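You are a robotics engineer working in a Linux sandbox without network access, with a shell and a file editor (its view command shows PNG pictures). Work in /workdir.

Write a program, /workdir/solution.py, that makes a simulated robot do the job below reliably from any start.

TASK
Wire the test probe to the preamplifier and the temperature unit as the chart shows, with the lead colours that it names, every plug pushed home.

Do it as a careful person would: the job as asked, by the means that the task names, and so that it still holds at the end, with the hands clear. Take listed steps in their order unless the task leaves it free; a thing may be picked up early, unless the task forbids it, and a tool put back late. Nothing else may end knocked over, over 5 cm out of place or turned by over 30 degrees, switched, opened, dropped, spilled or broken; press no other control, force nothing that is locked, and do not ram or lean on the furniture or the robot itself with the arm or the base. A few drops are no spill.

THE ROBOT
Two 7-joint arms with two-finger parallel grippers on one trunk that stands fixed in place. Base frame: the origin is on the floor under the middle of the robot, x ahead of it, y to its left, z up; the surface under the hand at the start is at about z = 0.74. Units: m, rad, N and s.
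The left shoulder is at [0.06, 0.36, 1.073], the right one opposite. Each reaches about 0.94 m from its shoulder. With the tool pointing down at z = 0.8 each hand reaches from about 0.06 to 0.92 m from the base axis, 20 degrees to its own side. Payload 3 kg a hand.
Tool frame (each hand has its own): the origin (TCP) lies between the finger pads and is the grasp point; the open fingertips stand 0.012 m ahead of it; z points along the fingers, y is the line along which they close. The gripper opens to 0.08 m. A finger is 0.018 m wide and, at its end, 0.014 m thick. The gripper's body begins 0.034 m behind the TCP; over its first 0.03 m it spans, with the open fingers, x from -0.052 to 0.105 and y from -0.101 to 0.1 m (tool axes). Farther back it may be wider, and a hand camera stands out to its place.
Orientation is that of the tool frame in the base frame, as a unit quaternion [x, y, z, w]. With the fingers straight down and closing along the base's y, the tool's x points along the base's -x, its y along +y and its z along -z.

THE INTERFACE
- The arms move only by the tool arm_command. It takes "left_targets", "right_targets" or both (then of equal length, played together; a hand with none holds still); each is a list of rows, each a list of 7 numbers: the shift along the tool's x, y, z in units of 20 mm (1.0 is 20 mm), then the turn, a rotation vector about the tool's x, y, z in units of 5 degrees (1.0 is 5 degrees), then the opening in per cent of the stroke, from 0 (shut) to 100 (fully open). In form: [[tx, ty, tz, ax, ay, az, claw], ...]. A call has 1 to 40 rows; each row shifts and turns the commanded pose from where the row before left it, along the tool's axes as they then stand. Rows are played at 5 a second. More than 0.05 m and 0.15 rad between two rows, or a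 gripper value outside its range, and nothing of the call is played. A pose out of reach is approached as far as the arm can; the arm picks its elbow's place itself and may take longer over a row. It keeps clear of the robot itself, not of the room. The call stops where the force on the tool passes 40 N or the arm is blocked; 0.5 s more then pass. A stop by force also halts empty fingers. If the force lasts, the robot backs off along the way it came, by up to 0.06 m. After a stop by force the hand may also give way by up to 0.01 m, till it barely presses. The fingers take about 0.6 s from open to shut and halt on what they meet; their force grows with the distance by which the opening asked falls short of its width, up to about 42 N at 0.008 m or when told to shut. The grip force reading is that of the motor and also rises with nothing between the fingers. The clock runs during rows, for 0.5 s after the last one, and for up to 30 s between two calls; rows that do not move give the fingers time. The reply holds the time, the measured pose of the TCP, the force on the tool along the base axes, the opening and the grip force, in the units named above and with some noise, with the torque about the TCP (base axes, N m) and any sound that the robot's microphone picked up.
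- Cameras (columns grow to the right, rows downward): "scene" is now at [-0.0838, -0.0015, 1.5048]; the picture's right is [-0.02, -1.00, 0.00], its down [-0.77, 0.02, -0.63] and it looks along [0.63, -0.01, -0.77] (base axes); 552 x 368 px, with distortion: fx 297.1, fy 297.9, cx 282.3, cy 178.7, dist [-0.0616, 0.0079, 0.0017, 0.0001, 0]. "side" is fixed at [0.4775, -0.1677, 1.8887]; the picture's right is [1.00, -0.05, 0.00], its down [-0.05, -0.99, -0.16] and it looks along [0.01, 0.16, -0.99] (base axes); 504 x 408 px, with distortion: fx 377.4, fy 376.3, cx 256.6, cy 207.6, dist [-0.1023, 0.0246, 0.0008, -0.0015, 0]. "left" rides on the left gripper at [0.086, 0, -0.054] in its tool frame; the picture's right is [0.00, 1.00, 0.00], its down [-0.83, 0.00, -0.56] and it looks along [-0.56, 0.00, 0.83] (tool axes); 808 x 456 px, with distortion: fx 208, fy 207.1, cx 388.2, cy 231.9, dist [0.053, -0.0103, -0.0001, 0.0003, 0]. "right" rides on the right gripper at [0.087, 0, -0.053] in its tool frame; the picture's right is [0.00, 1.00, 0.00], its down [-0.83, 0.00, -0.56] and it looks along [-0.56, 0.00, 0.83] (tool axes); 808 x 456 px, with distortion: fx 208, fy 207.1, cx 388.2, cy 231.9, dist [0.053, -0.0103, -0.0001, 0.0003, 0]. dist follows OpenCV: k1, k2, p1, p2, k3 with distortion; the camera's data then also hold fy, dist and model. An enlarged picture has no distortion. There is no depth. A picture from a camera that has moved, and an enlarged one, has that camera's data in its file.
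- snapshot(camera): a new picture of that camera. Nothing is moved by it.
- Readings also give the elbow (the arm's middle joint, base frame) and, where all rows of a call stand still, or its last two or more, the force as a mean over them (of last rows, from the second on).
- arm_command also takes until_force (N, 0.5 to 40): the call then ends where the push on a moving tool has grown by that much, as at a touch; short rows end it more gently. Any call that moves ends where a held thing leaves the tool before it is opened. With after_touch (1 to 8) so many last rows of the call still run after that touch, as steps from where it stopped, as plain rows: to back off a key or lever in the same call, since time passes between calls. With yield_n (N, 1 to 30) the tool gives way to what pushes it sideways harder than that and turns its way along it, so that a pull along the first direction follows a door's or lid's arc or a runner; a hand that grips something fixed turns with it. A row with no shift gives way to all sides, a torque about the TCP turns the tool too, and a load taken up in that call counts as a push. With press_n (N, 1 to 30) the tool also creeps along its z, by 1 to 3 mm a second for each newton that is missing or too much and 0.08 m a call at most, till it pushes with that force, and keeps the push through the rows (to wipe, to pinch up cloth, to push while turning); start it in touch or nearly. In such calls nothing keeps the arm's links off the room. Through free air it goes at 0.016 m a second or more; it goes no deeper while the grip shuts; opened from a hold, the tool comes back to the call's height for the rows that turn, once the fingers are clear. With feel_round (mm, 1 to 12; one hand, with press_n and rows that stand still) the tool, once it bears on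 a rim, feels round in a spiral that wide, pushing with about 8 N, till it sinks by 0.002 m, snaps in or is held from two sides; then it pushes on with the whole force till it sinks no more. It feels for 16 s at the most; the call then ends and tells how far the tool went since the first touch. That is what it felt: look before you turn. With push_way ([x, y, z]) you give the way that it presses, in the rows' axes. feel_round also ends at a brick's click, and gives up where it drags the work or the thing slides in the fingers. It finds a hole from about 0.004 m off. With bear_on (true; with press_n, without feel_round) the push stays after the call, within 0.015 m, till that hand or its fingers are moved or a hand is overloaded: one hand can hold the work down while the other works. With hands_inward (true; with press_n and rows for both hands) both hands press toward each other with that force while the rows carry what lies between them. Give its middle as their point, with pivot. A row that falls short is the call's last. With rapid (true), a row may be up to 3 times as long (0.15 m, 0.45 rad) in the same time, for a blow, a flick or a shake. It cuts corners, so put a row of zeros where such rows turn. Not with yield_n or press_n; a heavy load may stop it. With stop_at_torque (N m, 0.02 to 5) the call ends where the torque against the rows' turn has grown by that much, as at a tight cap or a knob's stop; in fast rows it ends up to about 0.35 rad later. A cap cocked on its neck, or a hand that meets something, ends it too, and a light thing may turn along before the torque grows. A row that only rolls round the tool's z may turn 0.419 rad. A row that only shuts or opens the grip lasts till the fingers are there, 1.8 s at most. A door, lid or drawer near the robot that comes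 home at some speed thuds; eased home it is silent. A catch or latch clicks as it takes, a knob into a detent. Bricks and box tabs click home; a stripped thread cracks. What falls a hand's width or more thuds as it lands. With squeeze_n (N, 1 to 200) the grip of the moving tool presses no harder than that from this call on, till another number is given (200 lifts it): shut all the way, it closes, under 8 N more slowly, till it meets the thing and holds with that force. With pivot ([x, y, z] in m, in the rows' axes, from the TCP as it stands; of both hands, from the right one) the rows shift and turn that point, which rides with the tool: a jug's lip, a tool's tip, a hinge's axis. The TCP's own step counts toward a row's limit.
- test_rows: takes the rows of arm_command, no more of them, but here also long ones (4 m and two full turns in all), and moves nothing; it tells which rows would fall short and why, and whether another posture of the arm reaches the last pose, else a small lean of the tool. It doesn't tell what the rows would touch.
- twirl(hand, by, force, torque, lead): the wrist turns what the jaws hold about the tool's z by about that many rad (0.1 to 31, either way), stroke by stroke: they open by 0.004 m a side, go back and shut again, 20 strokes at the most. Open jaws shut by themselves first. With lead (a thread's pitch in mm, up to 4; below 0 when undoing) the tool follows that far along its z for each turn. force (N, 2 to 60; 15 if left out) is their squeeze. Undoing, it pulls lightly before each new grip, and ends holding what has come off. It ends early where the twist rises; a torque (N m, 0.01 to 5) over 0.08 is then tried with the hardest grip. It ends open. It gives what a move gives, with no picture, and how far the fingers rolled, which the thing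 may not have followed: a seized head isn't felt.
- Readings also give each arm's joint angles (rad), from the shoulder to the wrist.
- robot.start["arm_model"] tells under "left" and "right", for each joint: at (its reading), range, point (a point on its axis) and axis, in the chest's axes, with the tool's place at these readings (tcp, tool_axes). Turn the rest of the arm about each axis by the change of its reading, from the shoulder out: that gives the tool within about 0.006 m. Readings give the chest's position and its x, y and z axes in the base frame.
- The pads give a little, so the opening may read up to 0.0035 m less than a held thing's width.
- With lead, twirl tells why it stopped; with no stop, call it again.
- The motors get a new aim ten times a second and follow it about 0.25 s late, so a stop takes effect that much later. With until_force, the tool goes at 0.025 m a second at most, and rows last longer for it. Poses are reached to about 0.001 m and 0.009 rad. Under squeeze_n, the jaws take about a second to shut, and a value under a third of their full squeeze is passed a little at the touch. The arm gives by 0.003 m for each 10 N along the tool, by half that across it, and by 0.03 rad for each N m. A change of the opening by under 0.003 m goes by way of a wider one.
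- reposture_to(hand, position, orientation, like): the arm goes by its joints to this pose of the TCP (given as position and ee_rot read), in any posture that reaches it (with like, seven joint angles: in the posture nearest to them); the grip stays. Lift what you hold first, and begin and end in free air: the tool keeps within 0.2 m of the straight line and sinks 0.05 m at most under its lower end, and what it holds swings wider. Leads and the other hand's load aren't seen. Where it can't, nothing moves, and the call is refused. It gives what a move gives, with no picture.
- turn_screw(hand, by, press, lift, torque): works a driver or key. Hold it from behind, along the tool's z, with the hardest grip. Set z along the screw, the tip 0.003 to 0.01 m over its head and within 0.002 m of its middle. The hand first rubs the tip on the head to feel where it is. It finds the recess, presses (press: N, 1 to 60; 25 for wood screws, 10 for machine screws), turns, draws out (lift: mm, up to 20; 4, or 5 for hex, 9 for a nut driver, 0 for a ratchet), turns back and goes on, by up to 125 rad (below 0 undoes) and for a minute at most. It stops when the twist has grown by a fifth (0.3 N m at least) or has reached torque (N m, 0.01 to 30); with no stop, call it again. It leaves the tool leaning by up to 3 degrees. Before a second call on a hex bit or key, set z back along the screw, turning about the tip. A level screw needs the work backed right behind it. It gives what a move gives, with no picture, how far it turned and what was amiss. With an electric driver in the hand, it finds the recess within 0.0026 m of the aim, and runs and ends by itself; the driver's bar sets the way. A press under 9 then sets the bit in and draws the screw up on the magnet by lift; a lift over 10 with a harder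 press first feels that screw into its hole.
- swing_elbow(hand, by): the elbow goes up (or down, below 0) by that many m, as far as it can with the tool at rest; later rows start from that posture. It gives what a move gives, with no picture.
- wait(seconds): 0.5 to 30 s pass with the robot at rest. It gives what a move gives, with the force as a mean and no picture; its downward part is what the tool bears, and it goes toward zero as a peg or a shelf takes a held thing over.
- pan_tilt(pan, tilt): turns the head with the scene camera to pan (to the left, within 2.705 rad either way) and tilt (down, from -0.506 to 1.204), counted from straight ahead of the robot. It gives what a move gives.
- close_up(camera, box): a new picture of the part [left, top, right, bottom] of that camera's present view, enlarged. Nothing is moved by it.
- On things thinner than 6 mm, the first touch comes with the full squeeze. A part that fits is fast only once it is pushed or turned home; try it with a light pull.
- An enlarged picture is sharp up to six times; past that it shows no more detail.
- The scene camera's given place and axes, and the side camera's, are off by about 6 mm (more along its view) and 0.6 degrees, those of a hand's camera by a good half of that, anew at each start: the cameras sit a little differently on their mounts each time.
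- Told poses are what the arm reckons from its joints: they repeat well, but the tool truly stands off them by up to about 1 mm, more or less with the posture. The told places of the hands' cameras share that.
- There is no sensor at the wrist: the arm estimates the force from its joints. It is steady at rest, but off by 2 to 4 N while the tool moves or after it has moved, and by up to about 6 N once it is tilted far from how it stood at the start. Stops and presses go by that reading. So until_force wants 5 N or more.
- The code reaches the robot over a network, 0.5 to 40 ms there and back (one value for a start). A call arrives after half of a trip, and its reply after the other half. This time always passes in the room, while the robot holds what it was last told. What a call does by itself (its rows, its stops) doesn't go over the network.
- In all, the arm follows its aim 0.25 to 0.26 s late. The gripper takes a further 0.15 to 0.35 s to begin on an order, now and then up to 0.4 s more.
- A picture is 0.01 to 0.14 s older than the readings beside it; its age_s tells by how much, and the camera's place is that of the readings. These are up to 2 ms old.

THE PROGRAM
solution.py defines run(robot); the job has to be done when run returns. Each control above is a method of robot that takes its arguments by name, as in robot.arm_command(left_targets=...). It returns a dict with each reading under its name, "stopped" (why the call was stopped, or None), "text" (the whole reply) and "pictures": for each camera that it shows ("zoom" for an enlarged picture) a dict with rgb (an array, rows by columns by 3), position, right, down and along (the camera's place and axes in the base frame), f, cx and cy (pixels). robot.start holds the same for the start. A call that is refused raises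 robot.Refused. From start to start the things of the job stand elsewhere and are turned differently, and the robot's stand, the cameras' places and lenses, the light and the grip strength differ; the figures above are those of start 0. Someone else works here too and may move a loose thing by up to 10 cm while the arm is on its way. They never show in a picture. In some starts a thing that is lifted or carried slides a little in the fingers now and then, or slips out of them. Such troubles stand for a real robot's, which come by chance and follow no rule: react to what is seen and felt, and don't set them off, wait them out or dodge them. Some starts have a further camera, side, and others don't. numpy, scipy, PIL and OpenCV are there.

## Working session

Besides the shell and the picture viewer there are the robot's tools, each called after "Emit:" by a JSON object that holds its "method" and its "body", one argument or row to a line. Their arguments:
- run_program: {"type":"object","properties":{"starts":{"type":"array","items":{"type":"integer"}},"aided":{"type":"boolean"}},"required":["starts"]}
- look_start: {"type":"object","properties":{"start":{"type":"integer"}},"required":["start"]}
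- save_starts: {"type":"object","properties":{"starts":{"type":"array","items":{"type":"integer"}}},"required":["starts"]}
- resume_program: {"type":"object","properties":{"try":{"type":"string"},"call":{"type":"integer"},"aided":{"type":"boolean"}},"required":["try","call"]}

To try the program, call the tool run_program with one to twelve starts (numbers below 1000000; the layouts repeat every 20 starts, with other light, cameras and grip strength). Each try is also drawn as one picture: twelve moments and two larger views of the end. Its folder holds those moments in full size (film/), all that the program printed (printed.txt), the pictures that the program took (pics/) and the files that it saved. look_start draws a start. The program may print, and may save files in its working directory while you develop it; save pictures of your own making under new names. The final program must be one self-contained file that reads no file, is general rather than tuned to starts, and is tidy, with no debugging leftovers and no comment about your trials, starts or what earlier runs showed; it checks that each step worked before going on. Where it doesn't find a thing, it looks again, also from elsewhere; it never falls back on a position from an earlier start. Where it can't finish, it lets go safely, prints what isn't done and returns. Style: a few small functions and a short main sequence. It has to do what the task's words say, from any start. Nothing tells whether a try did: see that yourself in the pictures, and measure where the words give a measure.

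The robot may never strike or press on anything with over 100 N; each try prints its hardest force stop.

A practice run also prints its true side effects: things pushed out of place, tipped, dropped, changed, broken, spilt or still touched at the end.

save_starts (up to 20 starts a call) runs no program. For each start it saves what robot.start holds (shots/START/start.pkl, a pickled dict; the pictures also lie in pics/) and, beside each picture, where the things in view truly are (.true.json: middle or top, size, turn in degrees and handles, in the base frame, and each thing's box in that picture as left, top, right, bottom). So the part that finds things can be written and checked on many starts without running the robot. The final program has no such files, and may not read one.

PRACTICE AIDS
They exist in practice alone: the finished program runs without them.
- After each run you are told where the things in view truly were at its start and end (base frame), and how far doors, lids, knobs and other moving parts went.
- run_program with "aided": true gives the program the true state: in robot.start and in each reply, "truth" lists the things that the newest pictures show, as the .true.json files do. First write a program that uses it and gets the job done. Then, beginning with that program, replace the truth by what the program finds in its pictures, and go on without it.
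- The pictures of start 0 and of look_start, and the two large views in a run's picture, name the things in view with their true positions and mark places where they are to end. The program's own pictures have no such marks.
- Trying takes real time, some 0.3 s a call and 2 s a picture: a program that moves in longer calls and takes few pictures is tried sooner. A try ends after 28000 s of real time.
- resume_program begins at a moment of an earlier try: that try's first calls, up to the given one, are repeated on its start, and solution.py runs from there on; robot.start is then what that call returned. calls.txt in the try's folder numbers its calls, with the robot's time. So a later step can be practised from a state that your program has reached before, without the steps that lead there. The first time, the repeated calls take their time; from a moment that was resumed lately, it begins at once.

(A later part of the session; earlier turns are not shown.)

View /workdir/v/scenes0.png

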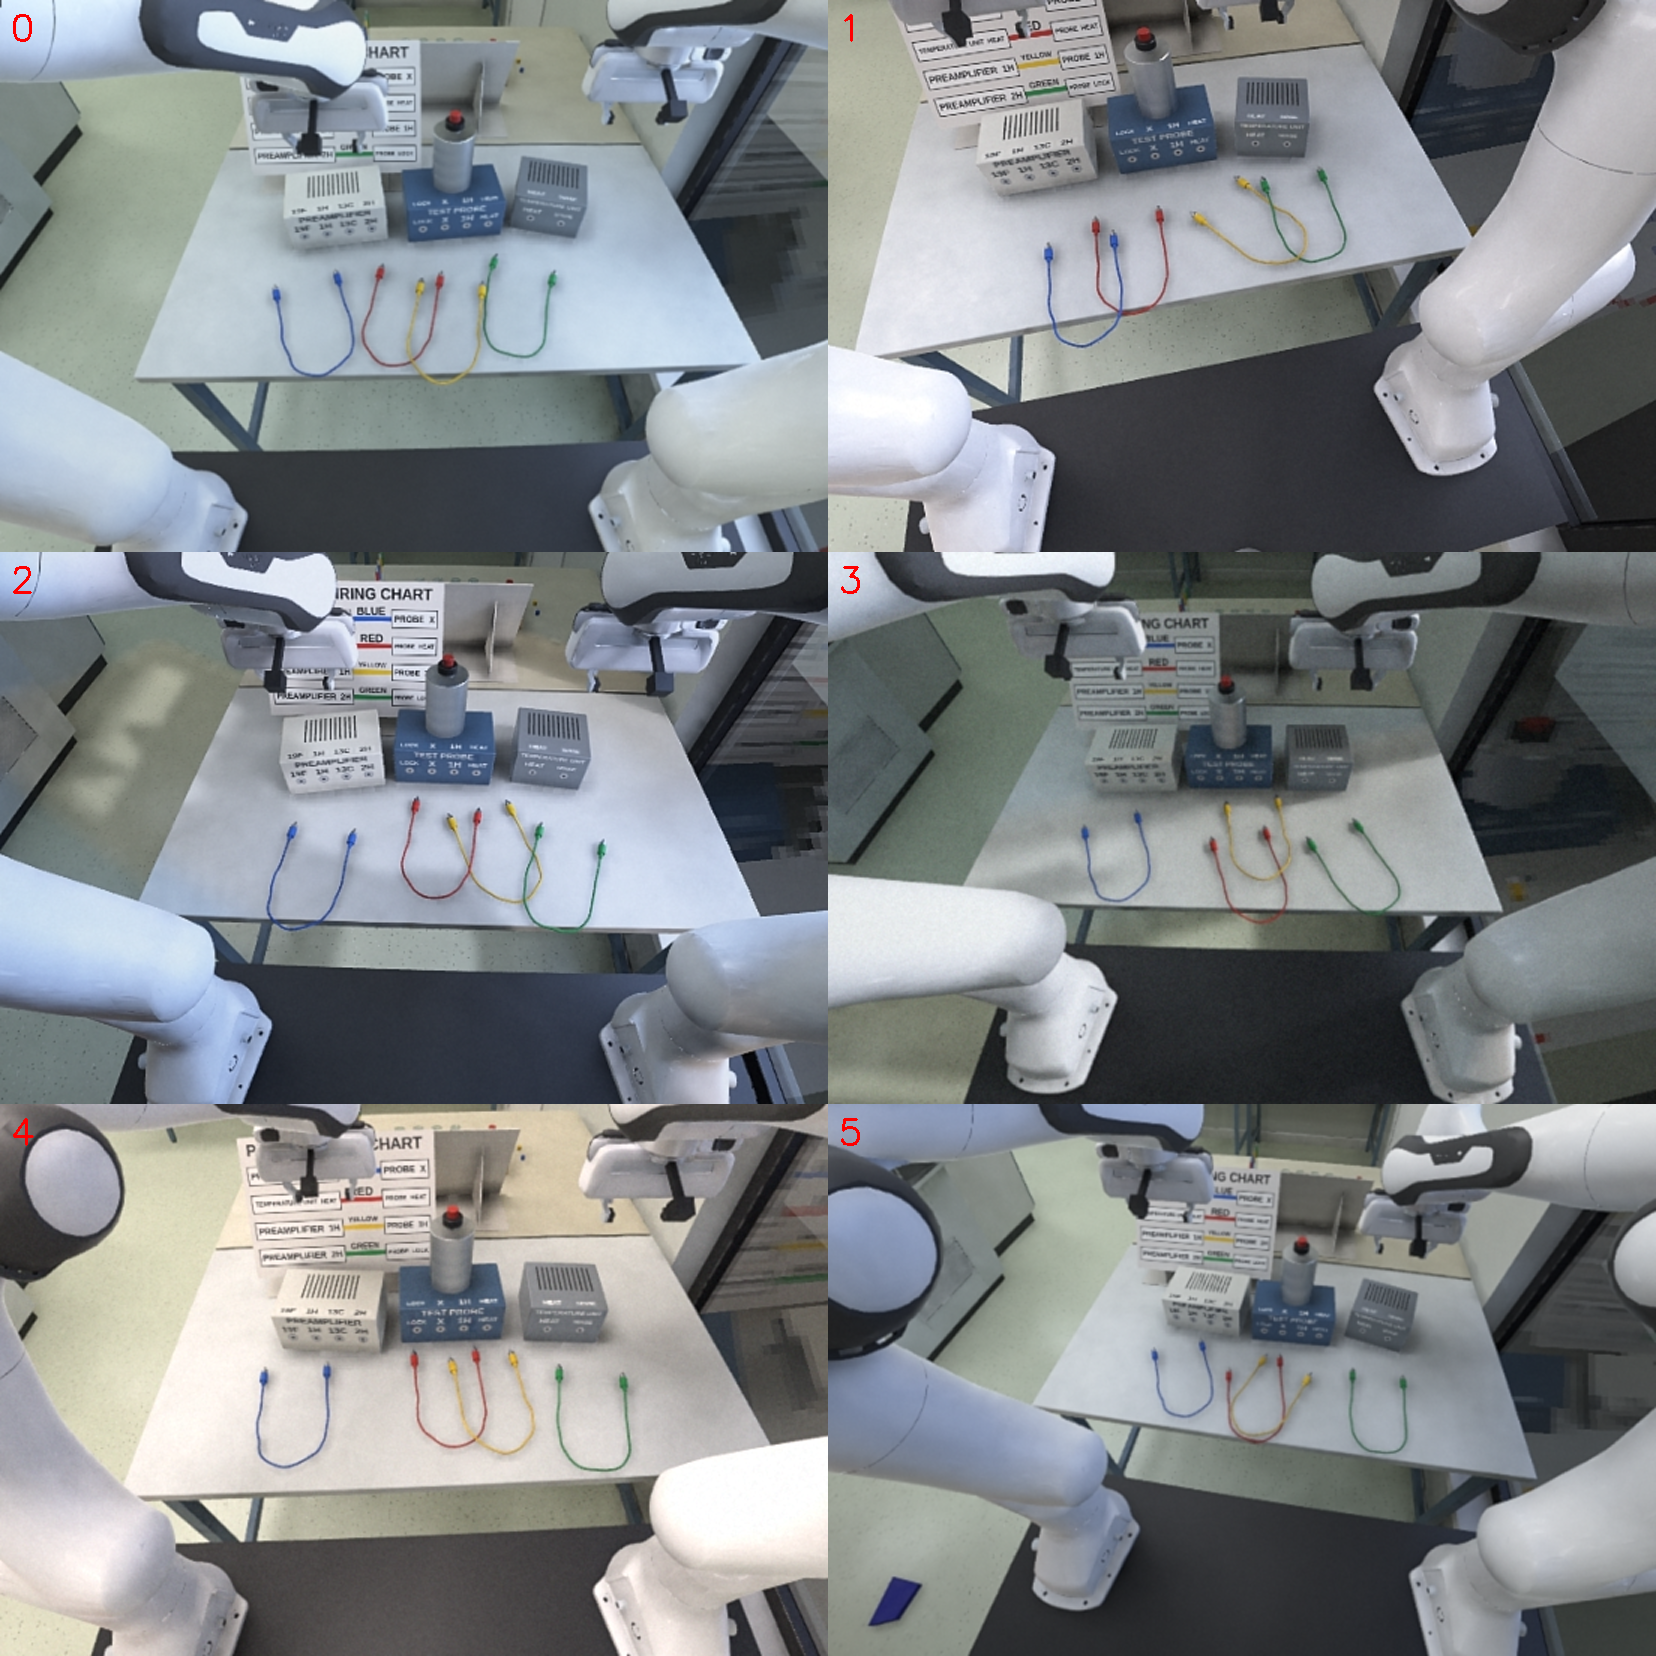

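View /workdir/v/scenes1.png

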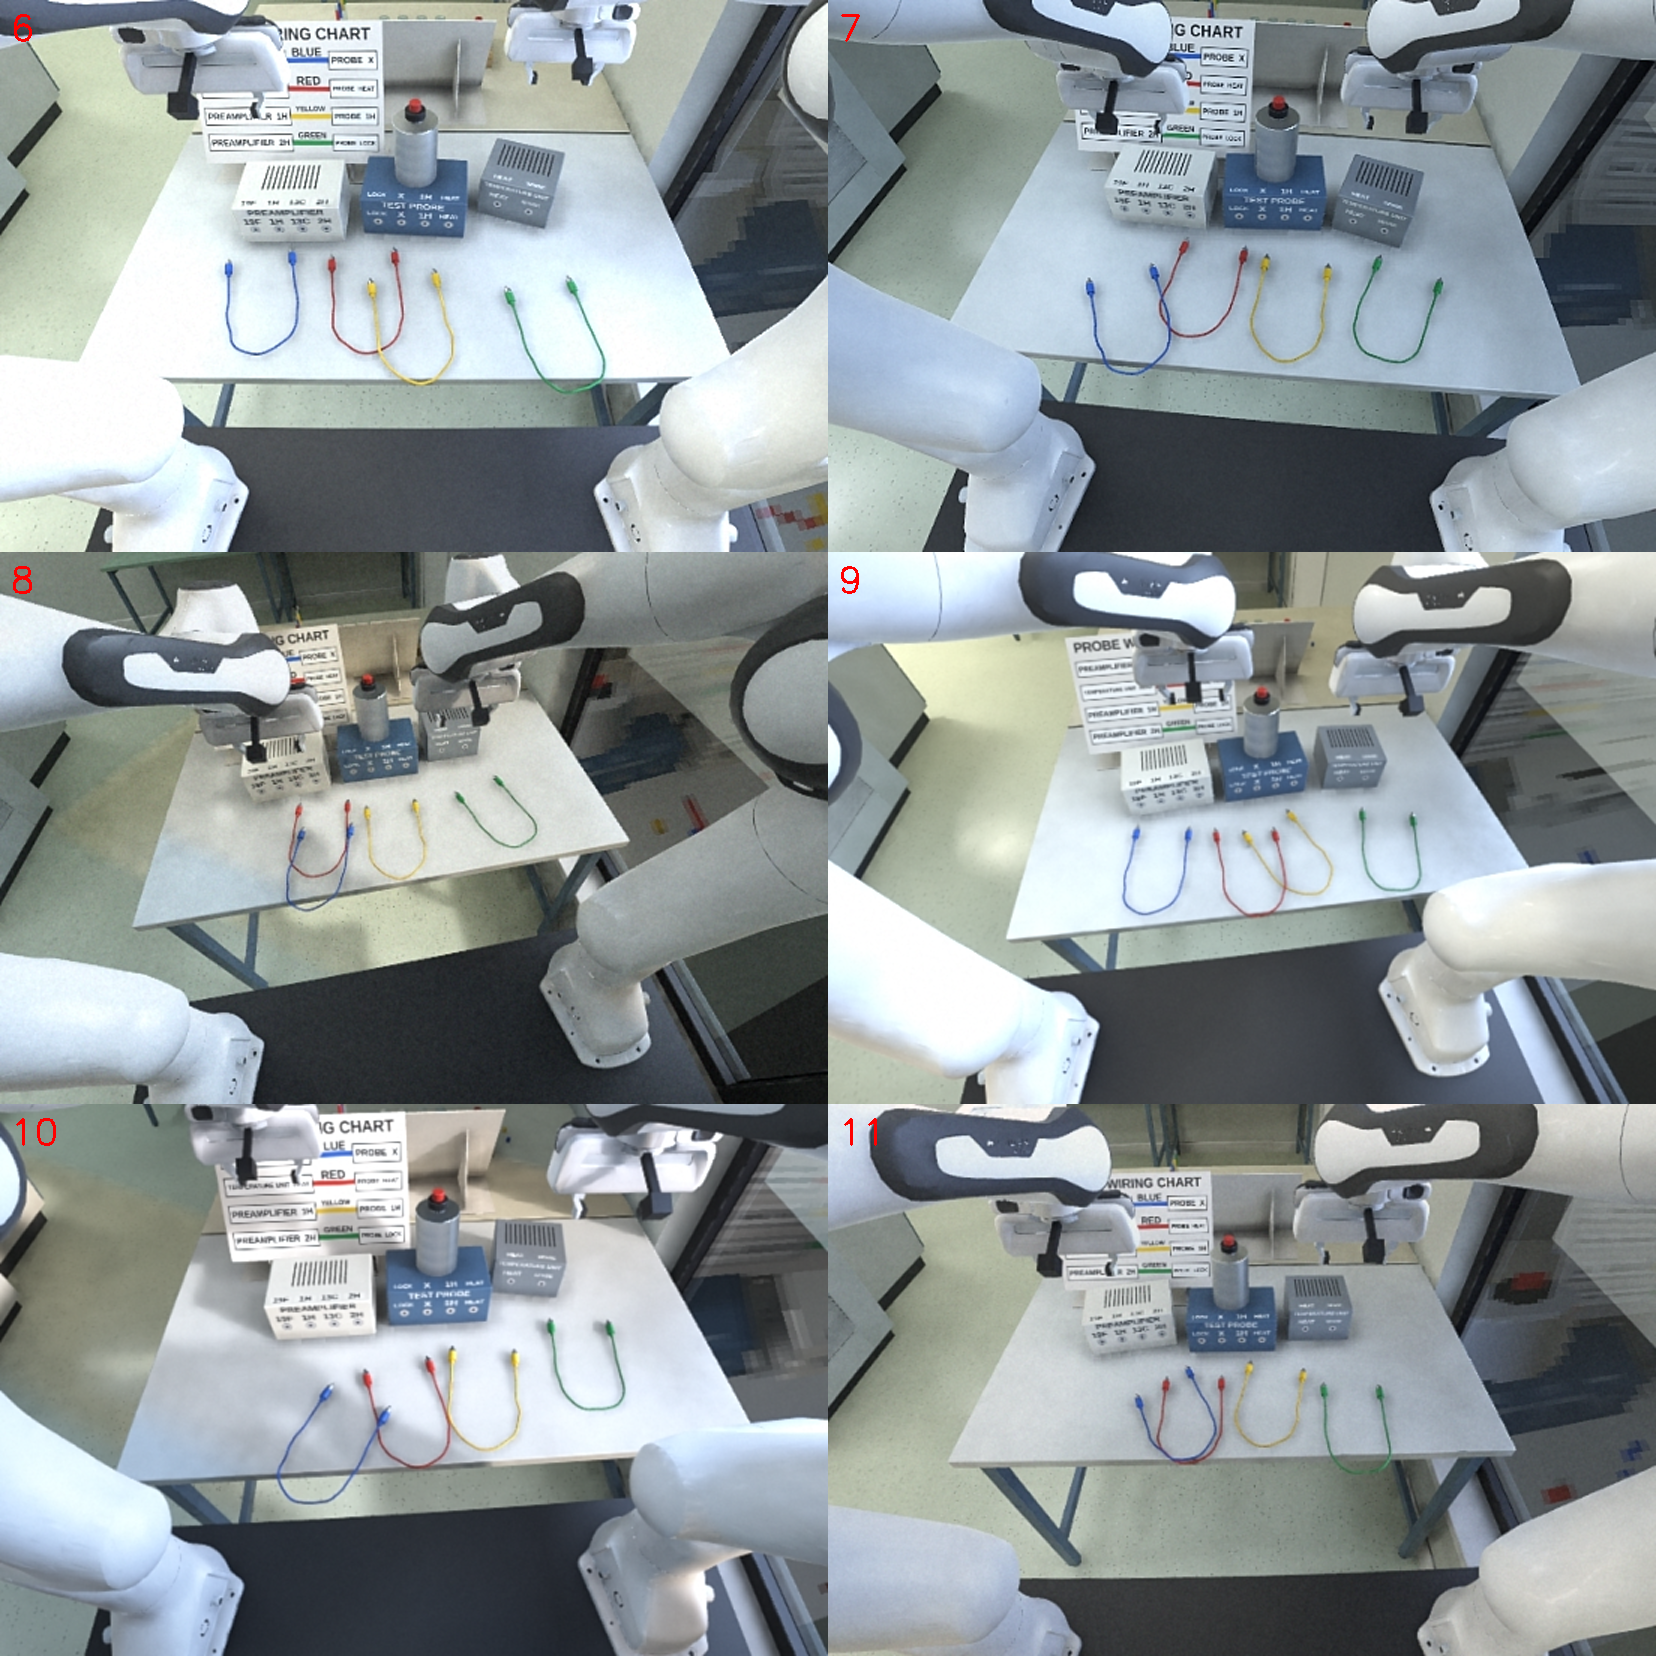

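View /workdir/v/scenes2.png

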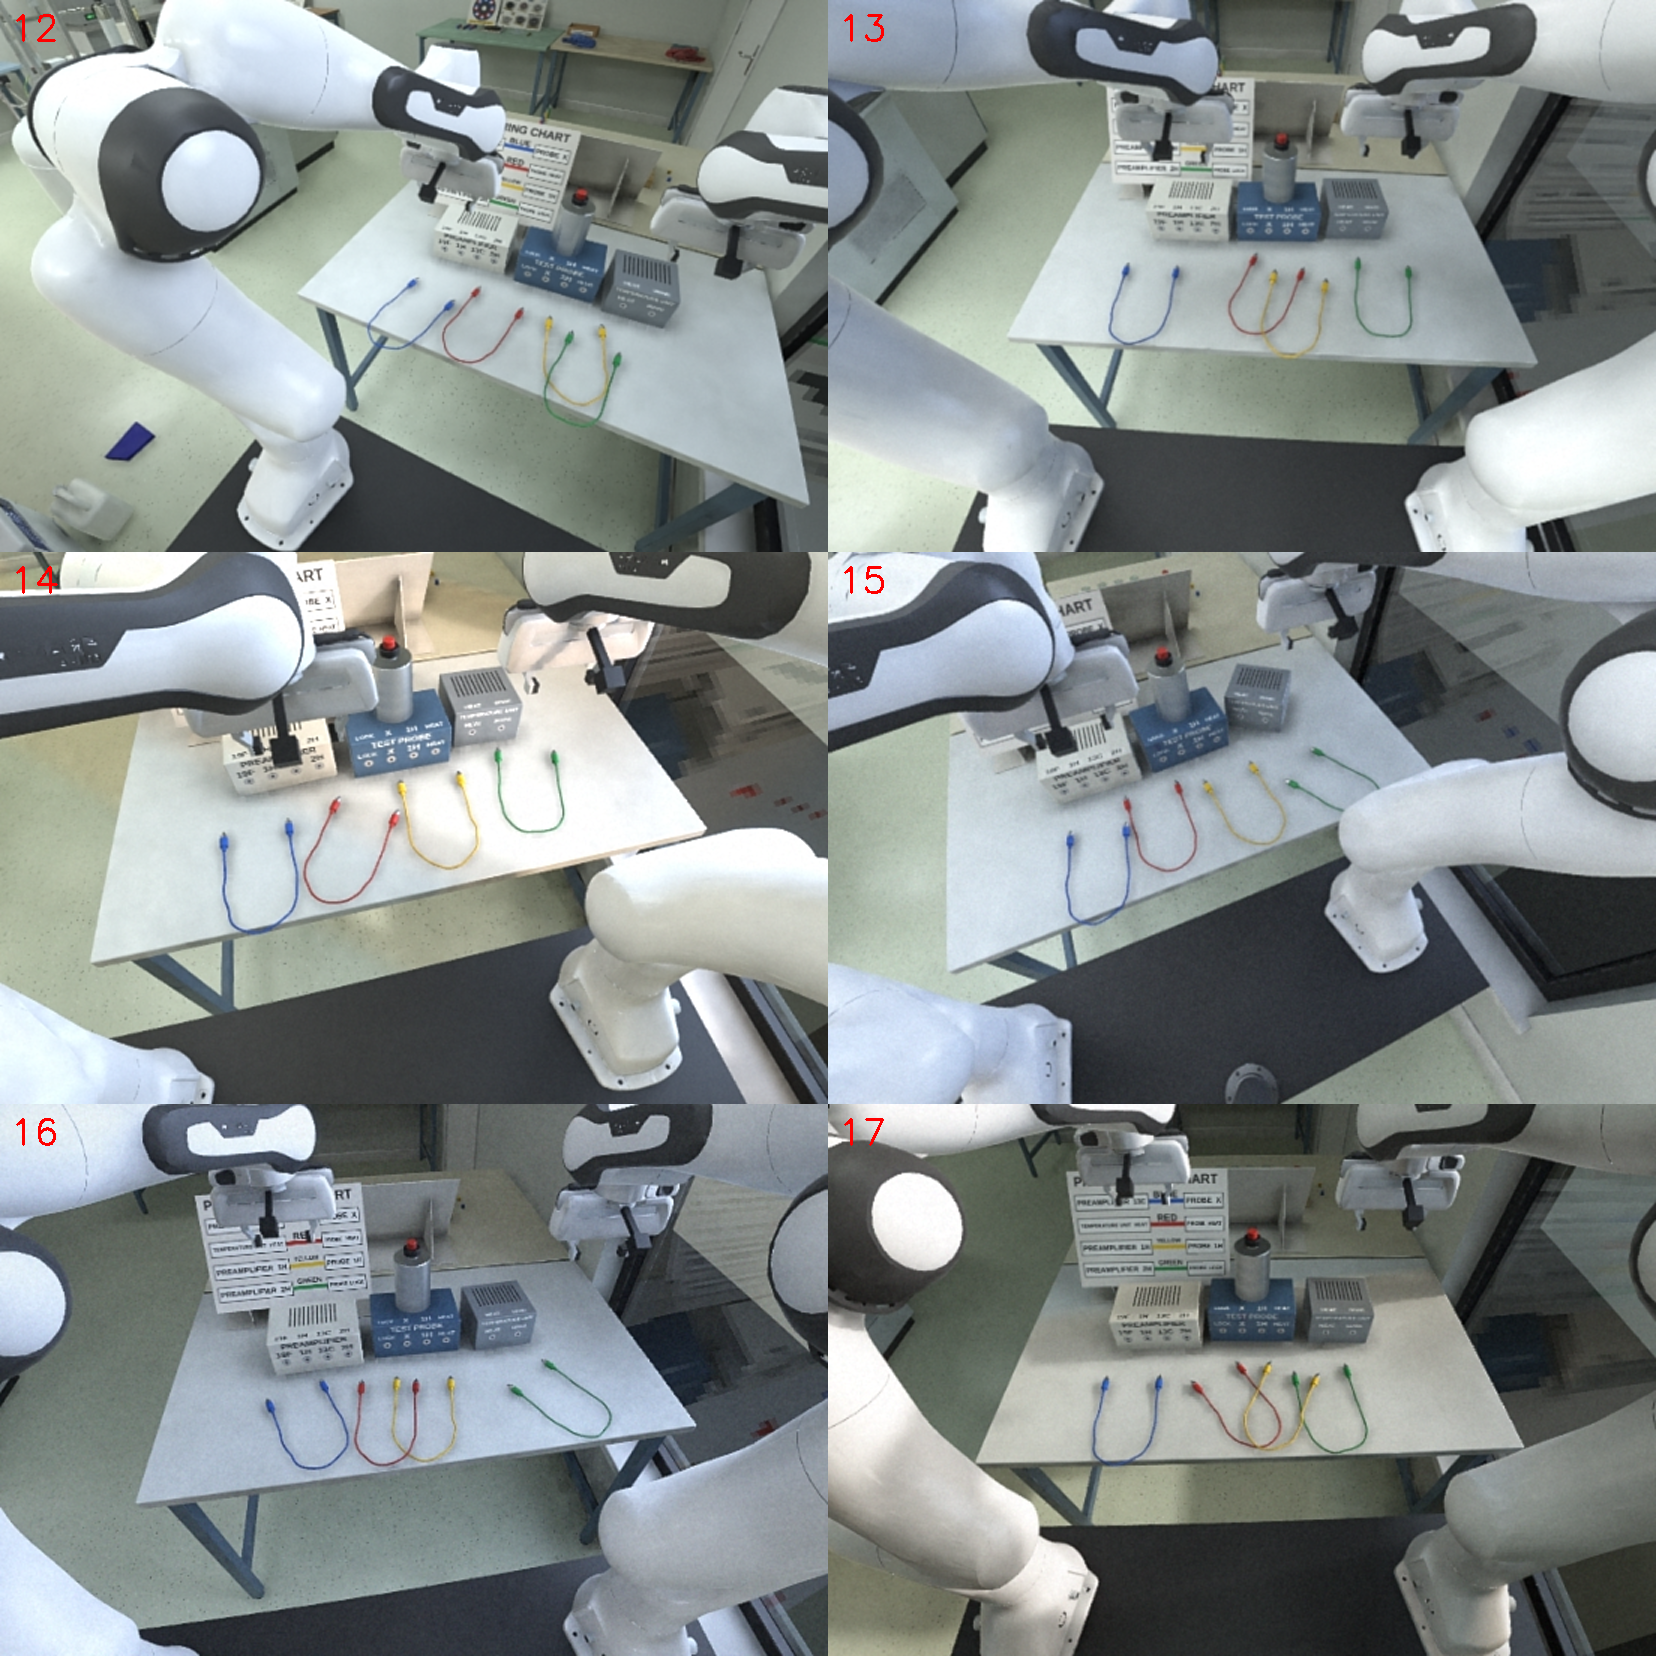

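```bash
cd /workdir; python3 -c "
import json,pickle,glob
for i in range(20):
    s=pickle.load(open(f'shots/{i}/start.pkl','rb'))
    T={}
    for f in glob.glob(f'shots/{i}/pics/*.true.json'):
        for t in json.load(open(f))['things']:
            T[(t['name'],tuple(t['centre']))]=t
    print('==',i,s['left_position'],s['right_position'],s['chest position'],s['chest axes'][0],list(s['pictures']))
    for (n,c),t in sorted(T.items()):
        if 'lead' in n or 'plug' in n: continue
        print('  ',n,c,t.get('size'),t.get('yaw'))
    print('  ',' '.join(f\"{n[0]}({c[0]:.3f},{c[1]:.3f},{t['yaw']+90:.0f})\" for (n,c),t in sorted(T.items(),key=lambda k:-k[0][1][1]) if 'plug' in n))
"
```

```text
== 0 [0.534, 0.1379, 1.0796] [0.5662, -0.3695, 1.1084] [-0.0001, 0.0, 1.0731] [1.0, 0.0, 0.0] ['scene', 'right', 'left', 'side']
   preamplifier (0.699, 0.181, 0.793) [0.22, 0.15, 0.107] -82.0
   temperature unit (0.724, -0.322, 0.793) [0.16, 0.15, 0.107] -105.0
   test probe (0.707, -0.088, 0.88) [0.22, 0.14, 0.28] -85.0
   wiring chart (0.899, 0.19, 0.903) [0.42, 0.183, 0.325] -90.0
   b(0.485,0.294,17) b(0.525,0.168,17) r(0.539,0.076,-11) y(0.497,-0.010,-10) r(0.513,-0.054,-12) y(0.484,-0.141,-9) g(0.562,-0.177,-23) g(0.511,-0.298,-23)
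== 1 [0.5869, 0.2317, 1.1269] [0.6519, -0.1831, 1.0583] [-0.0002, 0.0002, 1.0731] [1.0, 0.0, 0.0] ['scene', 'right', 'left', 'side']
   preamplifier (0.707, 0.286, 0.793) [0.22, 0.15, 0.107] -89.0
   temperature unit (0.692, -0.233, 0.793) [0.16, 0.15, 0.107] -104.0
   test probe (0.705, 0.015, 0.88) [0.22, 0.14, 0.28] -90.0
   wiring chart (0.896, 0.305, 0.903) [0.42, 0.183, 0.325] -90.0
   b(0.454,0.278,2) r(0.501,0.183,0) b(0.458,0.148,2) r(0.501,0.050,0) y(0.476,-0.029,36) y(0.554,-0.136,36) g(0.537,-0.183,2) g(0.540,-0.315,1)
== 2 [0.5183, 0.2346, 1.0732] [0.4895, -0.2801, 1.1] [0.0, 0.0001, 1.073] [1.0, 0.0004, 0.0] ['scene', 'right', 'left', 'side']
   preamplifier (0.643, 0.243, 0.793) [0.22, 0.15, 0.107] -81.0
   temperature unit (0.668, -0.256, 0.793) [0.16, 0.15, 0.107] -98.0
   test probe (0.664, -0.012, 0.88) [0.22, 0.14, 0.28] -91.0
   wiring chart (0.847, 0.207, 0.903) [0.42, 0.183, 0.325] -91.0
   b(0.447,0.310,-6) b(0.433,0.180,-6) r(0.526,0.049,-7) y(0.480,-0.031,18) r(0.497,-0.087,-9) y(0.522,-0.161,18) g(0.463,-0.218,-19) g(0.421,-0.343,-19)
== 3 [0.4818, 0.2878, 1.1535] [0.5103, -0.1451, 1.1156] [0.0001, -0.0, 1.073] [1.0, 0.0, 0.0] ['scene', 'right', 'left', 'side']
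   preamplifier (0.651, 0.335, 0.793) [0.22, 0.15, 0.107] -88.0
   temperature unit (0.658, -0.146, 0.793) [0.16, 0.15, 0.107] -89.0
   test probe (0.658, 0.083, 0.88) [0.22, 0.14, 0.28] -89.0
   b(0.436,0.433,22) b(0.486,0.311,22) r(0.406,0.112,17) y(0.517,0.086,9) r(0.443,-0.014,15) y(0.540,-0.044,10) g(0.412,-0.121,26) g(0.470,-0.240,26)
== 4 [0.6749, 0.1518, 1.0571] [0.5019, -0.3488, 1.1123] [0.0, 0.0001, 1.073] [1.0, 0.0004, 0.0] ['scene', 'right', 'left', 'side']
   preamplifier (0.646, 0.173, 0.793) [0.22, 0.15, 0.107] -95.0
   temperature unit (0.646, -0.33, 0.793) [0.16, 0.15, 0.107] -95.0
   test probe (0.655, -0.085, 0.88) [0.22, 0.14, 0.28] -90.0
   wiring chart (0.844, 0.148, 0.903) [0.42, 0.183, 0.325] -89.0
   b(0.504,0.314,4) b(0.514,0.183,4) r(0.535,-0.001,2) y(0.513,-0.081,7) r(0.540,-0.133,2) y(0.527,-0.212,6) g(0.483,-0.302,-12) g(0.456,-0.431,-12)
== 5 [0.532, 0.2865, 1.1466] [0.6329, -0.1959, 1.058] [0.0, 0.0002, 1.0732] [1.0, 0.0004, 0.0] ['scene', 'right', 'left', 'side']
   preamplifier (0.691, 0.264, 0.793) [0.22, 0.15, 0.107] -93.0
   temperature unit (0.716, -0.231, 0.793) [0.16, 0.15, 0.107] -104.0
   test probe (0.68, 0.017, 0.88) [0.22, 0.14, 0.28] -88.0
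   b(0.505,0.377,24) b(0.558,0.256,24) r(0.469,0.163,10) y(0.533,0.082,-20) r(0.538,0.036,9) y(0.489,-0.042,-21) g(0.523,-0.158,-2) g(0.519,-0.290,-2)
== 6 [0.4681, 0.2738, 1.1375] [0.6417, -0.2366, 1.0856] [0.0001, -0.0, 1.073] [1.0, 0.0, 0.0] ['scene', 'right', 'left', 'side']
   preamplifier (0.64, 0.276, 0.793) [0.22, 0.15, 0.107] -89.0
   temperature unit (0.697, -0.225, 0.793) [0.16, 0.15, 0.107] -109.0
   test probe (0.651, 0.013, 0.88) [0.22, 0.14, 0.28] -94.0
   b(0.490,0.402,13) b(0.520,0.274,13) r(0.501,0.187,8) y(0.439,0.099,12) r(0.520,0.056,8) y(0.464,-0.029,11) g(0.420,-0.174,11) g(0.446,-0.303,11)
== 7 [0.5349, 0.2583, 1.0502] [0.568, -0.1838, 1.0595] [-0.0, -0.0001, 1.0729] [1.0, 0.0004, 0.0] ['scene', 'right', 'left', 'side']
   preamplifier (0.662, 0.265, 0.793) [0.22, 0.15, 0.107] -93.0
   temperature unit (0.659, -0.219, 0.793) [0.16, 0.15, 0.107] -108.0
   test probe (0.664, 0.015, 0.88) [0.22, 0.14, 0.28] -87.0
   wiring chart (0.849, 0.29, 0.903) [0.42, 0.183, 0.325] -90.0
   b(0.399,0.374,24) b(0.450,0.252,26) r(0.526,0.200,-10) r(0.512,0.069,-5) y(0.495,0.021,-6) y(0.481,-0.111,-6) g(0.515,-0.218,-22) g(0.466,-0.341,-22)
== 8 [0.4921, 0.1652, 1.0615] [0.5078, -0.2045, 1.0625] [0.0001, 0.0, 1.0729] [1.0, 0.0004, 0.0] ['scene', 'right', 'left', 'side']
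   preamplifier (0.754, 0.231, 0.793) [0.22, 0.15, 0.107] -87.0
   temperature unit (0.813, -0.252, 0.793) [0.16, 0.15, 0.107] -89.0
   test probe (0.766, -0.03, 0.88) [0.22, 0.14, 0.28] -92.0
   r(0.619,0.208,-10) b(0.533,0.200,-14) r(0.605,0.076,-6) b(0.521,0.072,-13) y(0.572,0.025,-1) y(0.570,-0.107,-1) g(0.575,-0.232,18) g(0.615,-0.357,18)
== 9 [0.5175, 0.0283, 1.1092] [0.4575, -0.3011, 1.1013] [0.0, -0.0001, 1.073] [1.0, 0.0004, 0.0] ['scene', 'right', 'left', 'side']
   preamplifier (0.636, 0.139, 0.793) [0.22, 0.15, 0.107] -84.0
   temperature unit (0.656, -0.36, 0.793) [0.16, 0.15, 0.107] -93.0
   test probe (0.646, -0.115, 0.88) [0.22, 0.14, 0.28] -86.0
   wiring chart (0.835, 0.148, 0.903) [0.42, 0.183, 0.325] -89.0
   b(0.493,0.222,-8) b(0.475,0.091,-8) r(0.461,0.022,5) y(0.448,-0.053,22) r(0.446,-0.124,2) y(0.502,-0.175,25) g(0.483,-0.361,-15) g(0.450,-0.488,-15)
== 10 [0.6307, 0.2102, 1.0881] [0.4333, -0.3065, 1.1347] [0.0001, -0.0, 1.0731] [1.0, 0.0004, 0.0] ['scene', 'right', 'left', 'side']
   preamplifier (0.639, 0.166, 0.793) [0.22, 0.15, 0.107] -90.0
   test probe (0.655, -0.085, 0.88) [0.22, 0.14, 0.28] -90.0
   wiring chart (0.848, 0.177, 0.903) [0.42, 0.183, 0.325] -91.0
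   b(0.415,0.154,-28) r(0.444,0.073,11) b(0.353,0.038,-28) r(0.469,-0.056,11) y(0.492,-0.106,-7) y(0.476,-0.237,-7) g(0.558,-0.333,-6) g(0.545,-0.465,-6)
== 11 [0.5074, 0.2569, 1.1318] [0.5312, -0.1812, 1.1307] [0.0003, -0.0, 1.0728] [1.0, 0.0, 0.0] ['scene', 'right', 'left', 'side']
   preamplifier (0.8, 0.296, 0.793) [0.22, 0.15, 0.107] -80.0
   temperature unit (0.822, -0.192, 0.793) [0.16, 0.15, 0.107] -90.0
   b(0.549,0.246,21) r(0.599,0.189,1) b(0.638,0.136,25) r(0.601,0.057,1) y(0.649,-0.010,-12) y(0.620,-0.139,-12) g(0.572,-0.184,-4) g(0.562,-0.314,-4)
== 12 [0.5204, 0.2899, 1.0931] [0.5329, -0.1752, 1.1011] [-0.0001, -0.0001, 1.073] [1.0, 0.0, 0.0] ['scene', 'right', 'left', 'side']
   preamplifier (0.792, 0.307, 0.793) [0.22, 0.15, 0.107] -85.0
   temperature unit (0.789, -0.161, 0.793) [0.16, 0.15, 0.107] -87.0
   test probe (0.789, 0.052, 0.88) [0.22, 0.14, 0.28] -87.0
   b(0.576,0.410,-13) b(0.546,0.283,-13) r(0.623,0.237,-9) r(0.601,0.107,-9) y(0.605,0.029,7) g(0.581,-0.029,-7) y(0.636,-0.100,13) g(0.567,-0.146,-5)
== 13 [0.5397, 0.1648, 1.1081] [0.5844, -0.2318, 1.1075] [0.0001, 0.0001, 1.073] [1.0, 0.0004, 0.0] ['scene', 'right', 'left', 'side']
   preamplifier (0.76, 0.208, 0.793) [0.22, 0.15, 0.107] -90.0
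   temperature unit (0.792, -0.245, 0.793) [0.16, 0.15, 0.107] -87.0
   test probe (0.763, -0.032, 0.88) [0.22, 0.14, 0.28] -87.0
   b(0.563,0.357,0) b(0.562,0.225,0) r(0.618,0.026,-19) y(0.562,-0.028,-8) r(0.574,-0.099,-19) y(0.539,-0.157,-11) g(0.619,-0.251,-9) g(0.599,-0.381,-9)
== 14 [0.334, 0.0346, 1.1304] [0.3902, -0.3365, 1.1088] [0.0001, 0.0, 1.073] [1.0, 0.0, 0.0] ['scene', 'right', 'left', 'side']
   b(0.500,0.254,2) b(0.504,0.122,2) r(0.540,0.022,-29) r(0.475,-0.093,-29) y(0.554,-0.125,-3) y(0.547,-0.257,-3) g(0.597,-0.362,-16) g(0.561,-0.489,-16)
== 15 [0.3322, 0.0519, 1.148] [0.4257, -0.3687, 1.1268] [0.0, -0.0001, 1.0729] [1.0, 0.0004, 0.0] ['scene', 'right', 'left', 'side']
   temperature unit (0.673, -0.383, 0.793) [0.16, 0.15, 0.107] -125.0
   test probe (0.643, -0.141, 0.88) [0.22, 0.14, 0.28] -86.0
   b(0.452,0.199,-12) b(0.424,0.071,-12) r(0.497,0.051,-1) r(0.495,-0.081,-1) y(0.468,-0.151,5) y(0.479,-0.283,5) g(0.391,-0.352,33) g(0.463,-0.463,33)
== 16 [0.6595, 0.1227, 1.1355] [0.5465, -0.4333, 1.1228] [0.0, 0.0002, 1.0732] [1.0, 0.0, 0.0] ['scene', 'right', 'left', 'side']
   preamplifier (0.786, 0.123, 0.793) [0.22, 0.15, 0.107] -88.0
   temperature unit (0.794, -0.354, 0.793) [0.16, 0.15, 0.107] -87.0
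   test probe (0.797, -0.13, 0.88) [0.22, 0.14, 0.28] -92.0
   wiring chart (0.998, 0.178, 0.903) [0.42, 0.183, 0.325] -90.0
   b(0.607,0.236,20) b(0.652,0.112,20) r(0.632,0.021,-8) y(0.631,-0.063,-9) r(0.614,-0.108,-11) y(0.610,-0.194,-9) g(0.564,-0.341,32) g(0.635,-0.453,32)
== 17 [0.6623, 0.1908, 1.133] [0.5643, -0.2718, 1.1291] [-0.0, -0.0001, 1.073] [1.0, 0.0004, 0.0] ['scene', 'right', 'left', 'side']
   preamplifier (0.691, 0.215, 0.793) [0.22, 0.15, 0.107] -90.0
   temperature unit (0.698, -0.256, 0.793) [0.16, 0.15, 0.107] -92.0
   test probe (0.706, -0.03, 0.88) [0.22, 0.14, 0.28] -92.0
   wiring chart (0.894, 0.237, 0.903) [0.42, 0.183, 0.325] -91.0
   b(0.502,0.336,0) b(0.502,0.204,0) r(0.486,0.111,37) r(0.542,0.004,31) y(0.538,-0.064,-22) g(0.503,-0.130,3) y(0.497,-0.178,-27) g(0.524,-0.262,5)
== 18 [0.6589, 0.1456, 1.1475] [0.5361, -0.3673, 1.0731] [0.0002, 0.0002, 1.0731] [1.0, 0.0004, 0.0] ['scene', 'right', 'left', 'side']
   preamplifier (0.689, 0.136, 0.793) [0.22, 0.15, 0.107] -86.0
   temperature unit (0.73, -0.383, 0.793) [0.16, 0.15, 0.107] -114.0
   test probe (0.693, -0.125, 0.88) [0.22, 0.14, 0.28] -82.0
   wiring chart (0.896, 0.141, 0.903) [0.42, 0.183, 0.325] -91.0
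   b(0.469,0.228,13) b(0.499,0.100,13) r(0.476,-0.039,1) y(0.527,-0.124,-8) r(0.477,-0.171,1) y(0.510,-0.256,-7) g(0.438,-0.261,15) g(0.472,-0.387,15)
== 19 [0.5145, 0.1103, 1.0533] [0.4904, -0.3944, 1.073] [-0.0, -0.0002, 1.073] [1.0, 0.0004, 0.0] ['scene', 'right', 'left', 'side']
   preamplifier (0.741, 0.111, 0.793) [0.22, 0.15, 0.107] -83.0
   temperature unit (0.798, -0.382, 0.793) [0.16, 0.15, 0.107] -113.0
   test probe (0.758, -0.148, 0.88) [0.22, 0.14, 0.28] -94.0
   b(0.542,0.205,-32) b(0.473,0.093,-32) r(0.575,0.074,7) r(0.609,-0.052,9) y(0.633,-0.147,-31) y(0.578,-0.269,-29) g(0.575,-0.332,21) g(0.623,-0.455,21)
```

```bash
cd /workdir; mkdir -p dev; cat > dev/base.py <<'EOF'
import time, pickle
import numpy as np, cv2
from scipy.spatial.transform import Rotation as Rot, Slerp

def tool_rot(yaw=0.0, tilt=0.0):
    """yaw, tilt in degrees; tilt leans the fingers forward"""
    down = np.array([[-1,0,0],[0,1,0],[0,0,-1.0]])
    return Rot.from_euler('z', yaw, degrees=True).as_matrix() @ Rot.from_euler('y', -tilt, degrees=True).as_matrix() @ down

class Bot:
    def __init__(s, robot):
        s.r = robot; s.last = robot.start
        s.claw = {h: min(100, robot.start[h+'_gripper_width']/0.08*100) for h in ('left','right')}
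        s.n = 0
    def pose(s, h):
        return np.array(s.last[h+'_position']), Rot.from_quat(s.last[h+'_ee_rot']).as_matrix()
    def rows(s, h, way, step=0.04, turn=0.12, claw=None):
        p, R = s.pose(h); out = []
        if claw is not None: s.claw[h] = claw
        for q, Q in way:
            q = np.array(q, float)
            if Q is None: Q = R
            rv = Rot.from_matrix(R.T @ Q).as_rotvec()
            n = max(1, int(np.ceil(max(np.linalg.norm(q-p)/step, np.linalg.norm(rv)/turn))))
            d = (q-p)/n
            for i in range(n):
                out.append([*(R.T@d/0.02), *(np.degrees(rv/n)/5), s.claw[h]])
                R = R @ Rot.from_rotvec(rv/n).as_matrix()
            p = q
        return [[float(x) for x in r] for r in out]
    def go(s, h, *way, step=0.04, turn=0.12, claw=None, **kw):
        rows = s.rows(h, way, step, turn, claw)
        for i in range(0, len(rows), 40):
            s.last = s.r.arm_command(**{h+'_targets': rows[i:i+40]}, **kw)
            if s.last['stopped']: break
        s.show(h)
        return s.last
    def show(s, h):
        L = s.last
        print(f"t={L['time']:.1f} {h} p={L[h+'_position']} q={L[h+'_ee_rot']} F={L[h+'_wrist_force']} T={L[h+'_ft_torque']} w={L[h+'_gripper_width']} g={L[h+'_grip_force']} stop={L['stopped']} pics={list(L.get('pictures',{}))}")
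    def save(s, name, pic):
        pickle.dump((pic, {k: v for k, v in s.last.items() if k != 'pictures'}), open(name+'.pkl', 'wb'))
        cv2.imwrite(name+'.png', pic['rgb'][..., ::-1])
    def snap(s, cam, name):
        r = s.r.snapshot(camera=cam); pic = r['pictures'][cam]; s.save(name, pic); return pic
    def zoom(s, cam, box, name):
        r = s.r.close_up(camera=cam, box=[int(b) for b in box]); pic = r['pictures']['zoom']; s.save(name, pic); return pic

def project(pic, P):
    d = np.atleast_2d(P) - pic['position']
    x, y, z = d@pic['right'], d@pic['down'], d@pic['along']
    x, y = x/z, y/z
    k1,k2,p1,p2,k3 = pic.get('dist', [0]*5)
    r2 = x*x+y*y; g = 1+k1*r2+k2*r2*r2+k3*r2**3
    xd = x*g+2*p1*x*y+p2*(r2+2*x*x); yd = y*g+p1*(r2+2*y*y)+2*p2*x*y
    return np.stack([pic['f']*xd+pic['cx'], pic.get('fy', pic['f'])*yd+pic['cy']], -1)
EOF
cat dev/base.py > solution.py; cat >> solution.py <<'EOF'

def run(robot):
    b = Bot(robot)
    print(robot.start['truth'])
    print([a for a in dir(robot) if not a.startswith('_')])
    r = b.go('left', ([0.45, 0.17, 0.95], tool_rot(0, 0)), ([0.525, 0.168, 0.82], tool_rot(17, 0)))
    print(r['text'])
    pic = b.snap('left', 'a_left')
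    u, v = project(pic, [0.525, 0.168, 0.748])[0]
    z = b.zoom('left', [u-60, v-45, u+60, v+45], 'a_plug')
    print({k: (v if k != 'rgb' else v.shape) for k, v in z.items()})
    b.zoom('scene', [150, 20, 290, 130], 'a_chart')
    r = b.go('left', ([0.56, 0.08, 0.85], tool_rot(0, 20)), ([0.57, 0.05, 0.80], tool_rot(0, 20)))
    pic = b.snap('left', 'b_left')
    u, v = project(pic, [0.635, -0.02, 0.775])[0]
    b.zoom('left', [u-60, v-45, u+60, v+45], 'b_sock')
    u, v = project(pic, [0.625, 0.10, 0.775])[0]
    b.zoom('left', [u-60, v-45, u+60, v+45], 'b_sock2')
    r = b.go('left', ([0.50, 0.10, 0.95], tool_rot(0, 0)))
    r = b.go('right', ([0.45, -0.25, 0.98], tool_rot(90, 45)))
    pic = b.snap('right', 'c_right')
    u, v = project(pic, [0.47, 0.10, 1.02])[0]
    b.zoom('right', [u-100, v-75, u+100, v+75], 'c_hand')
    b.snap('scene', 'c_scene')
EOF
```

```text
(no output)
```

Emit:
{"method": "run_program", "body": {
  "starts": [0],
  "aided": true
}}

```text
start 0: the program ran to its end; ended at 9 s after 13 calls; force stops 0; side effects: none; picture: runs/002_start0/film.png
truly, at the start (base frame, m): blue lead middle [0.381, 0.192, 0.743]; blue plug middle [0.485, 0.294, 0.748], turned -73.0 degrees; blue plug middle [0.525, 0.168, 0.748], turned -73.0 degrees; red lead middle [0.399, 0.036, 0.743]; red plug middle [0.539, 0.076, 0.748], turned -101.0 degrees; red plug middle [0.513, -0.054, 0.748], turned -102.0 degrees; yellow lead middle [0.362, -0.055, 0.744]; yellow plug middle [0.497, -0.01, 0.748], turned -100.0 degrees; yellow plug middle [0.484, -0.141, 0.748], turned -99.0 degrees; green lead middle [0.413, -0.199, 0.743]; green plug middle [0.562, -0.177, 0.748], turned -113.0 degrees; green plug middle [0.511, -0.298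, 0.748], turned -113.0 degrees; preamplifier middle [0.699, 0.181, 0.793], turned -82.0 degrees; temperature unit middle [0.724, -0.322, 0.793], turned -105.0 degrees; test probe middle [0.707, -0.088, 0.88], turned -85.0 degrees; wiring chart middle [0.899, 0.19, 0.903], turned -90.0 degrees
truly, at the end (base frame, m): blue lead middle [0.381, 0.192, 0.743]; blue plug middle [0.485, 0.294, 0.748], turned -73.0 degrees; blue plug middle [0.525, 0.168, 0.748], turned -73.0 degrees; red lead middle [0.399, 0.036, 0.743]; red plug middle [0.539, 0.076, 0.748], turned -101.0 degrees; red plug middle [0.513, -0.054, 0.748], turned -102.0 degrees; yellow lead middle [0.362, -0.055, 0.744]; yellow plug middle [0.497, -0.01, 0.748], turned -100.0 degrees; yellow plug middle [0.484, -0.141, 0.748], turned -99.0 degrees; green lead middle [0.413, -0.199, 0.743]; green plug middle [0.562, -0.177, 0.748], turned -113.0 degrees; green plug middle [0.511, -0.298, 0.748], turned -113.0 degrees; preamplifier middle [0.699, 0.181, 0.793], turned -82.0 degrees; test probe middle [0.707, -0.088, 0.88], turned -85.0 degrees; temperature unit middle [0.724, -0.322, 0.793], turned -105.0 degrees; wiring chart middle [0.899, 0.19, 0.903], turned -90.0 degrees
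.562, -0.177, 0.748], 'size': [0.016, 0.016, 0.05], 'yaw': -113.0, 'tilt': 90, 'foot_top_z': [0.74, 0.756]}, {'name': 'green plug', 'centre': [0.511, -0.298, 0.748], 'size': [0.016, 0.016, 0.05], 'yaw': -113.0, 'tilt': 90, 'foot_top_z': [0.74, 0.756]}, {'name': 'preamplifier', 'centre': [0.699, 0.181, 0.793], 'size': [0.22, 0.15, 0.107], 'yaw': -82.0, 'tilt': 0, 'foot_top_z': [0.74, 0.847]}, {'name': 'temperature unit', 'centre': [0.724, -0.322, 0.793], 'size': [0.16, 0.15, 0.107], 'yaw': -105.0, 'tilt': 0, 'foot_top_z': [0.74, 0.847]}, {'name': 'test probe', 'centre': [0.707, -0.088, 0.88], 'size': [0.22, 0.14, 0.28], 'yaw': -85.0, 'tilt': 0, 'foot_top_z': [0.74, 1.02]}, {'name': 'wiring chart', 'centre': [0.899, 0.19, 0.903], 'size': [0.42, 0.183, 0.325], 'yaw': -90.0, 'tilt': 0, 'foot_top_z': [0.74, 1.065]}]
['Refused', 'start']
t=2.1 left p=[0.5245, 0.1682, 0.82] q=[-0.149, 0.989, 0.002, 0.0] F=[-1.9, 1.3, 0.8] T=[-0.09, -0.14, -0.02] w=0.0799 g=0.0 stop=None pics=[]
time: 2.1
left_position: [0.5245, 0.1682, 0.82]
left_ee_rot: [-0.149, 0.989, 0.002, 0.0]
left_wrist_force: [-1.9, 1.3, 0.8]
left_ft_torque: [-0.09, -0.14, -0.02]
left_gripper_width: 0.0799
left_grip_force: 0.0
left_joint angles: [0.339, 0.34, 0.047, 2.379, -0.044, 0.426, 0.721]
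left_elbow: [0.231, 0.2949, 1.3429]
right_position: [0.5659, -0.3695, 1.1087]
right_ee_rot: [-0.001, 1.0, 0.0, 0.0]
right_wrist_force: [-0.2, 1.1, 1.1]
right_ft_torque: [-0.13, -0.02, -0.13]
right_gripper_width: 0.0799
right_grip_force: 0.0
right_joint angles: [-0.019, -0.15, 0.0, 2.143, 0.0, 1.148, -0.019]
right_elbow: [0.0942, -0.3611, 1.3979]
left joints allow a turn about the tool's z of: [5.061, -2.094]
chest position: [-0.0004, 0.0, 1.0731]
chest axes: [[1.0, 0.0, 0.0003], [0.0, 1.0, 0.0], [-0.0003, 0.0, 1.0]]
head pan, tilt: [-0.019, 0.883]
{'position': array([0.4436, 0.1426, 0.8738]), 'right': array([-0.2934,  0.956 ,  0.0051]), 'down': array([0.7912, 0.2397, 0.5628]), 'along': array([ 0.5367,  0.1692, -0.8267]), 'f': 1051.0, 'cx': 409.9, 'cy': 232.0, 'age_s': 0.09, 'rgb': (455, 808, 3)}
t=3.9 left p=[0.5709, 0.0492, 0.8002] q=[0.001, 0.985, -0.002, 0.173] F=[-1.0, 0.8, -0.6] T=[-0.04, -0.09, -0.2] w=0.0799 g=0.0 stop=None pics=[]
t=5.6 left p=[0.4987, 0.0999, 0.9504] q=[0.0, 1.0, 0.0, 0.002] F=[0.0, 0.0, -0.9] T=[0.0, -0.09, -0.04] w=0.0799 g=0.1 stop=None pics=[]
t=9.2 right p=[0.4504, -0.2496, 0.9804] q=[-0.653, 0.653, 0.271, 0.272] F=[2.4, 0.6, 0.1] T=[0.19, 0.16, -0.03] w=0.0799 g=0.0 stop=None pics=[]
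```

```bash
cd /workdir; ls -R runs/002_start0 | head -60; cat runs/002_start0/calls.txt | cut -c1-200; cat > dev/mont.py <<'EOF'
import sys, cv2, numpy as np
# usage: mont.py out cols width files...
out, cols, w = sys.argv[1], int(sys.argv[2]), int(sys.argv[3])
ims=[]
for f in sys.argv[4:]:
    im=cv2.imread(f)
    if im is None: continue
    im=cv2.resize(im,(w,int(im.shape[0]*w/im.shape[1])),interpolation=cv2.INTER_AREA if im.shape[1]>w else cv2.INTER_CUBIC)
    cv2.putText(im,'/'.join(f.split('/')[-2:])[:-4],(5,16),0,0.5,(255,0,255),1)
    ims.append(im)
h=max(i.shape[0] for i in ims)
ims=[np.vstack([i,np.zeros((h-i.shape[0],w,3),np.uint8)]) for i in ims]
while len(ims)%cols: ims.append(np.zeros_like(ims[0]))
cv2.imwrite(out,np.vstack([np.hstack(ims[i:i+cols]) for i in range(0,len(ims),cols)]))
EOF
R=runs/002_start0; python3 dev/mont.py v/m.png 2 808 $R/a_left.png $R/a_plug.png $R/b_left.png $R/b_sock.png $R/b_sock2.png $R/c_hand.png;  python3 dev/mont.py v/m2.png 2 700 $R/a_chart.png $R/c_right.png $R/c_scene.png
```

```text
runs/002_start0:
a_chart.pkl
a_chart.png
a_left.pkl
a_left.png
a_plug.pkl
a_plug.png
b_left.pkl
b_left.png
b_sock.pkl
b_sock.png
b_sock2.pkl
b_sock2.png
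c_hand.pkl
c_hand.png
c_right.pkl
c_right.png
c_scene.pkl
c_scene.png
calls.txt
film
film.png
pics
printed.txt
solution.py

runs/002_start0/film:
00_0s.png
01_0s.png
02_6s.png
03_6s.png
04_6s.png
05_6s.png
06_9s.png
07_9s.png
08_9s.png
09_9s.png
10_9s.png
11_9s.png

runs/002_start0/pics:
000_left.json
000_left.png
000_right.json
000_right.png
000_scene.json
000_scene.png
000_side.json
000_side.png
002_left.json
002_left.png
003_zoom.json
003_zoom.png
004_zoom.json
004_zoom.png
006_left.json
006_left.png
007_zoom.json
007_zoom.png
008_zoom.json
1 2.1 s arm_command
2 2.1 s snapshot
3 2.2 s close_up
4 2.2 s close_up
5 3.9 s arm_command
6 3.9 s snapshot
7 4.0 s close_up
8 4.0 s close_up
9 5.6 s arm_command
10 9.2 s arm_command
11 9.2 s snapshot
12 9.3 s close_up
13 9.3 s snapshot
```

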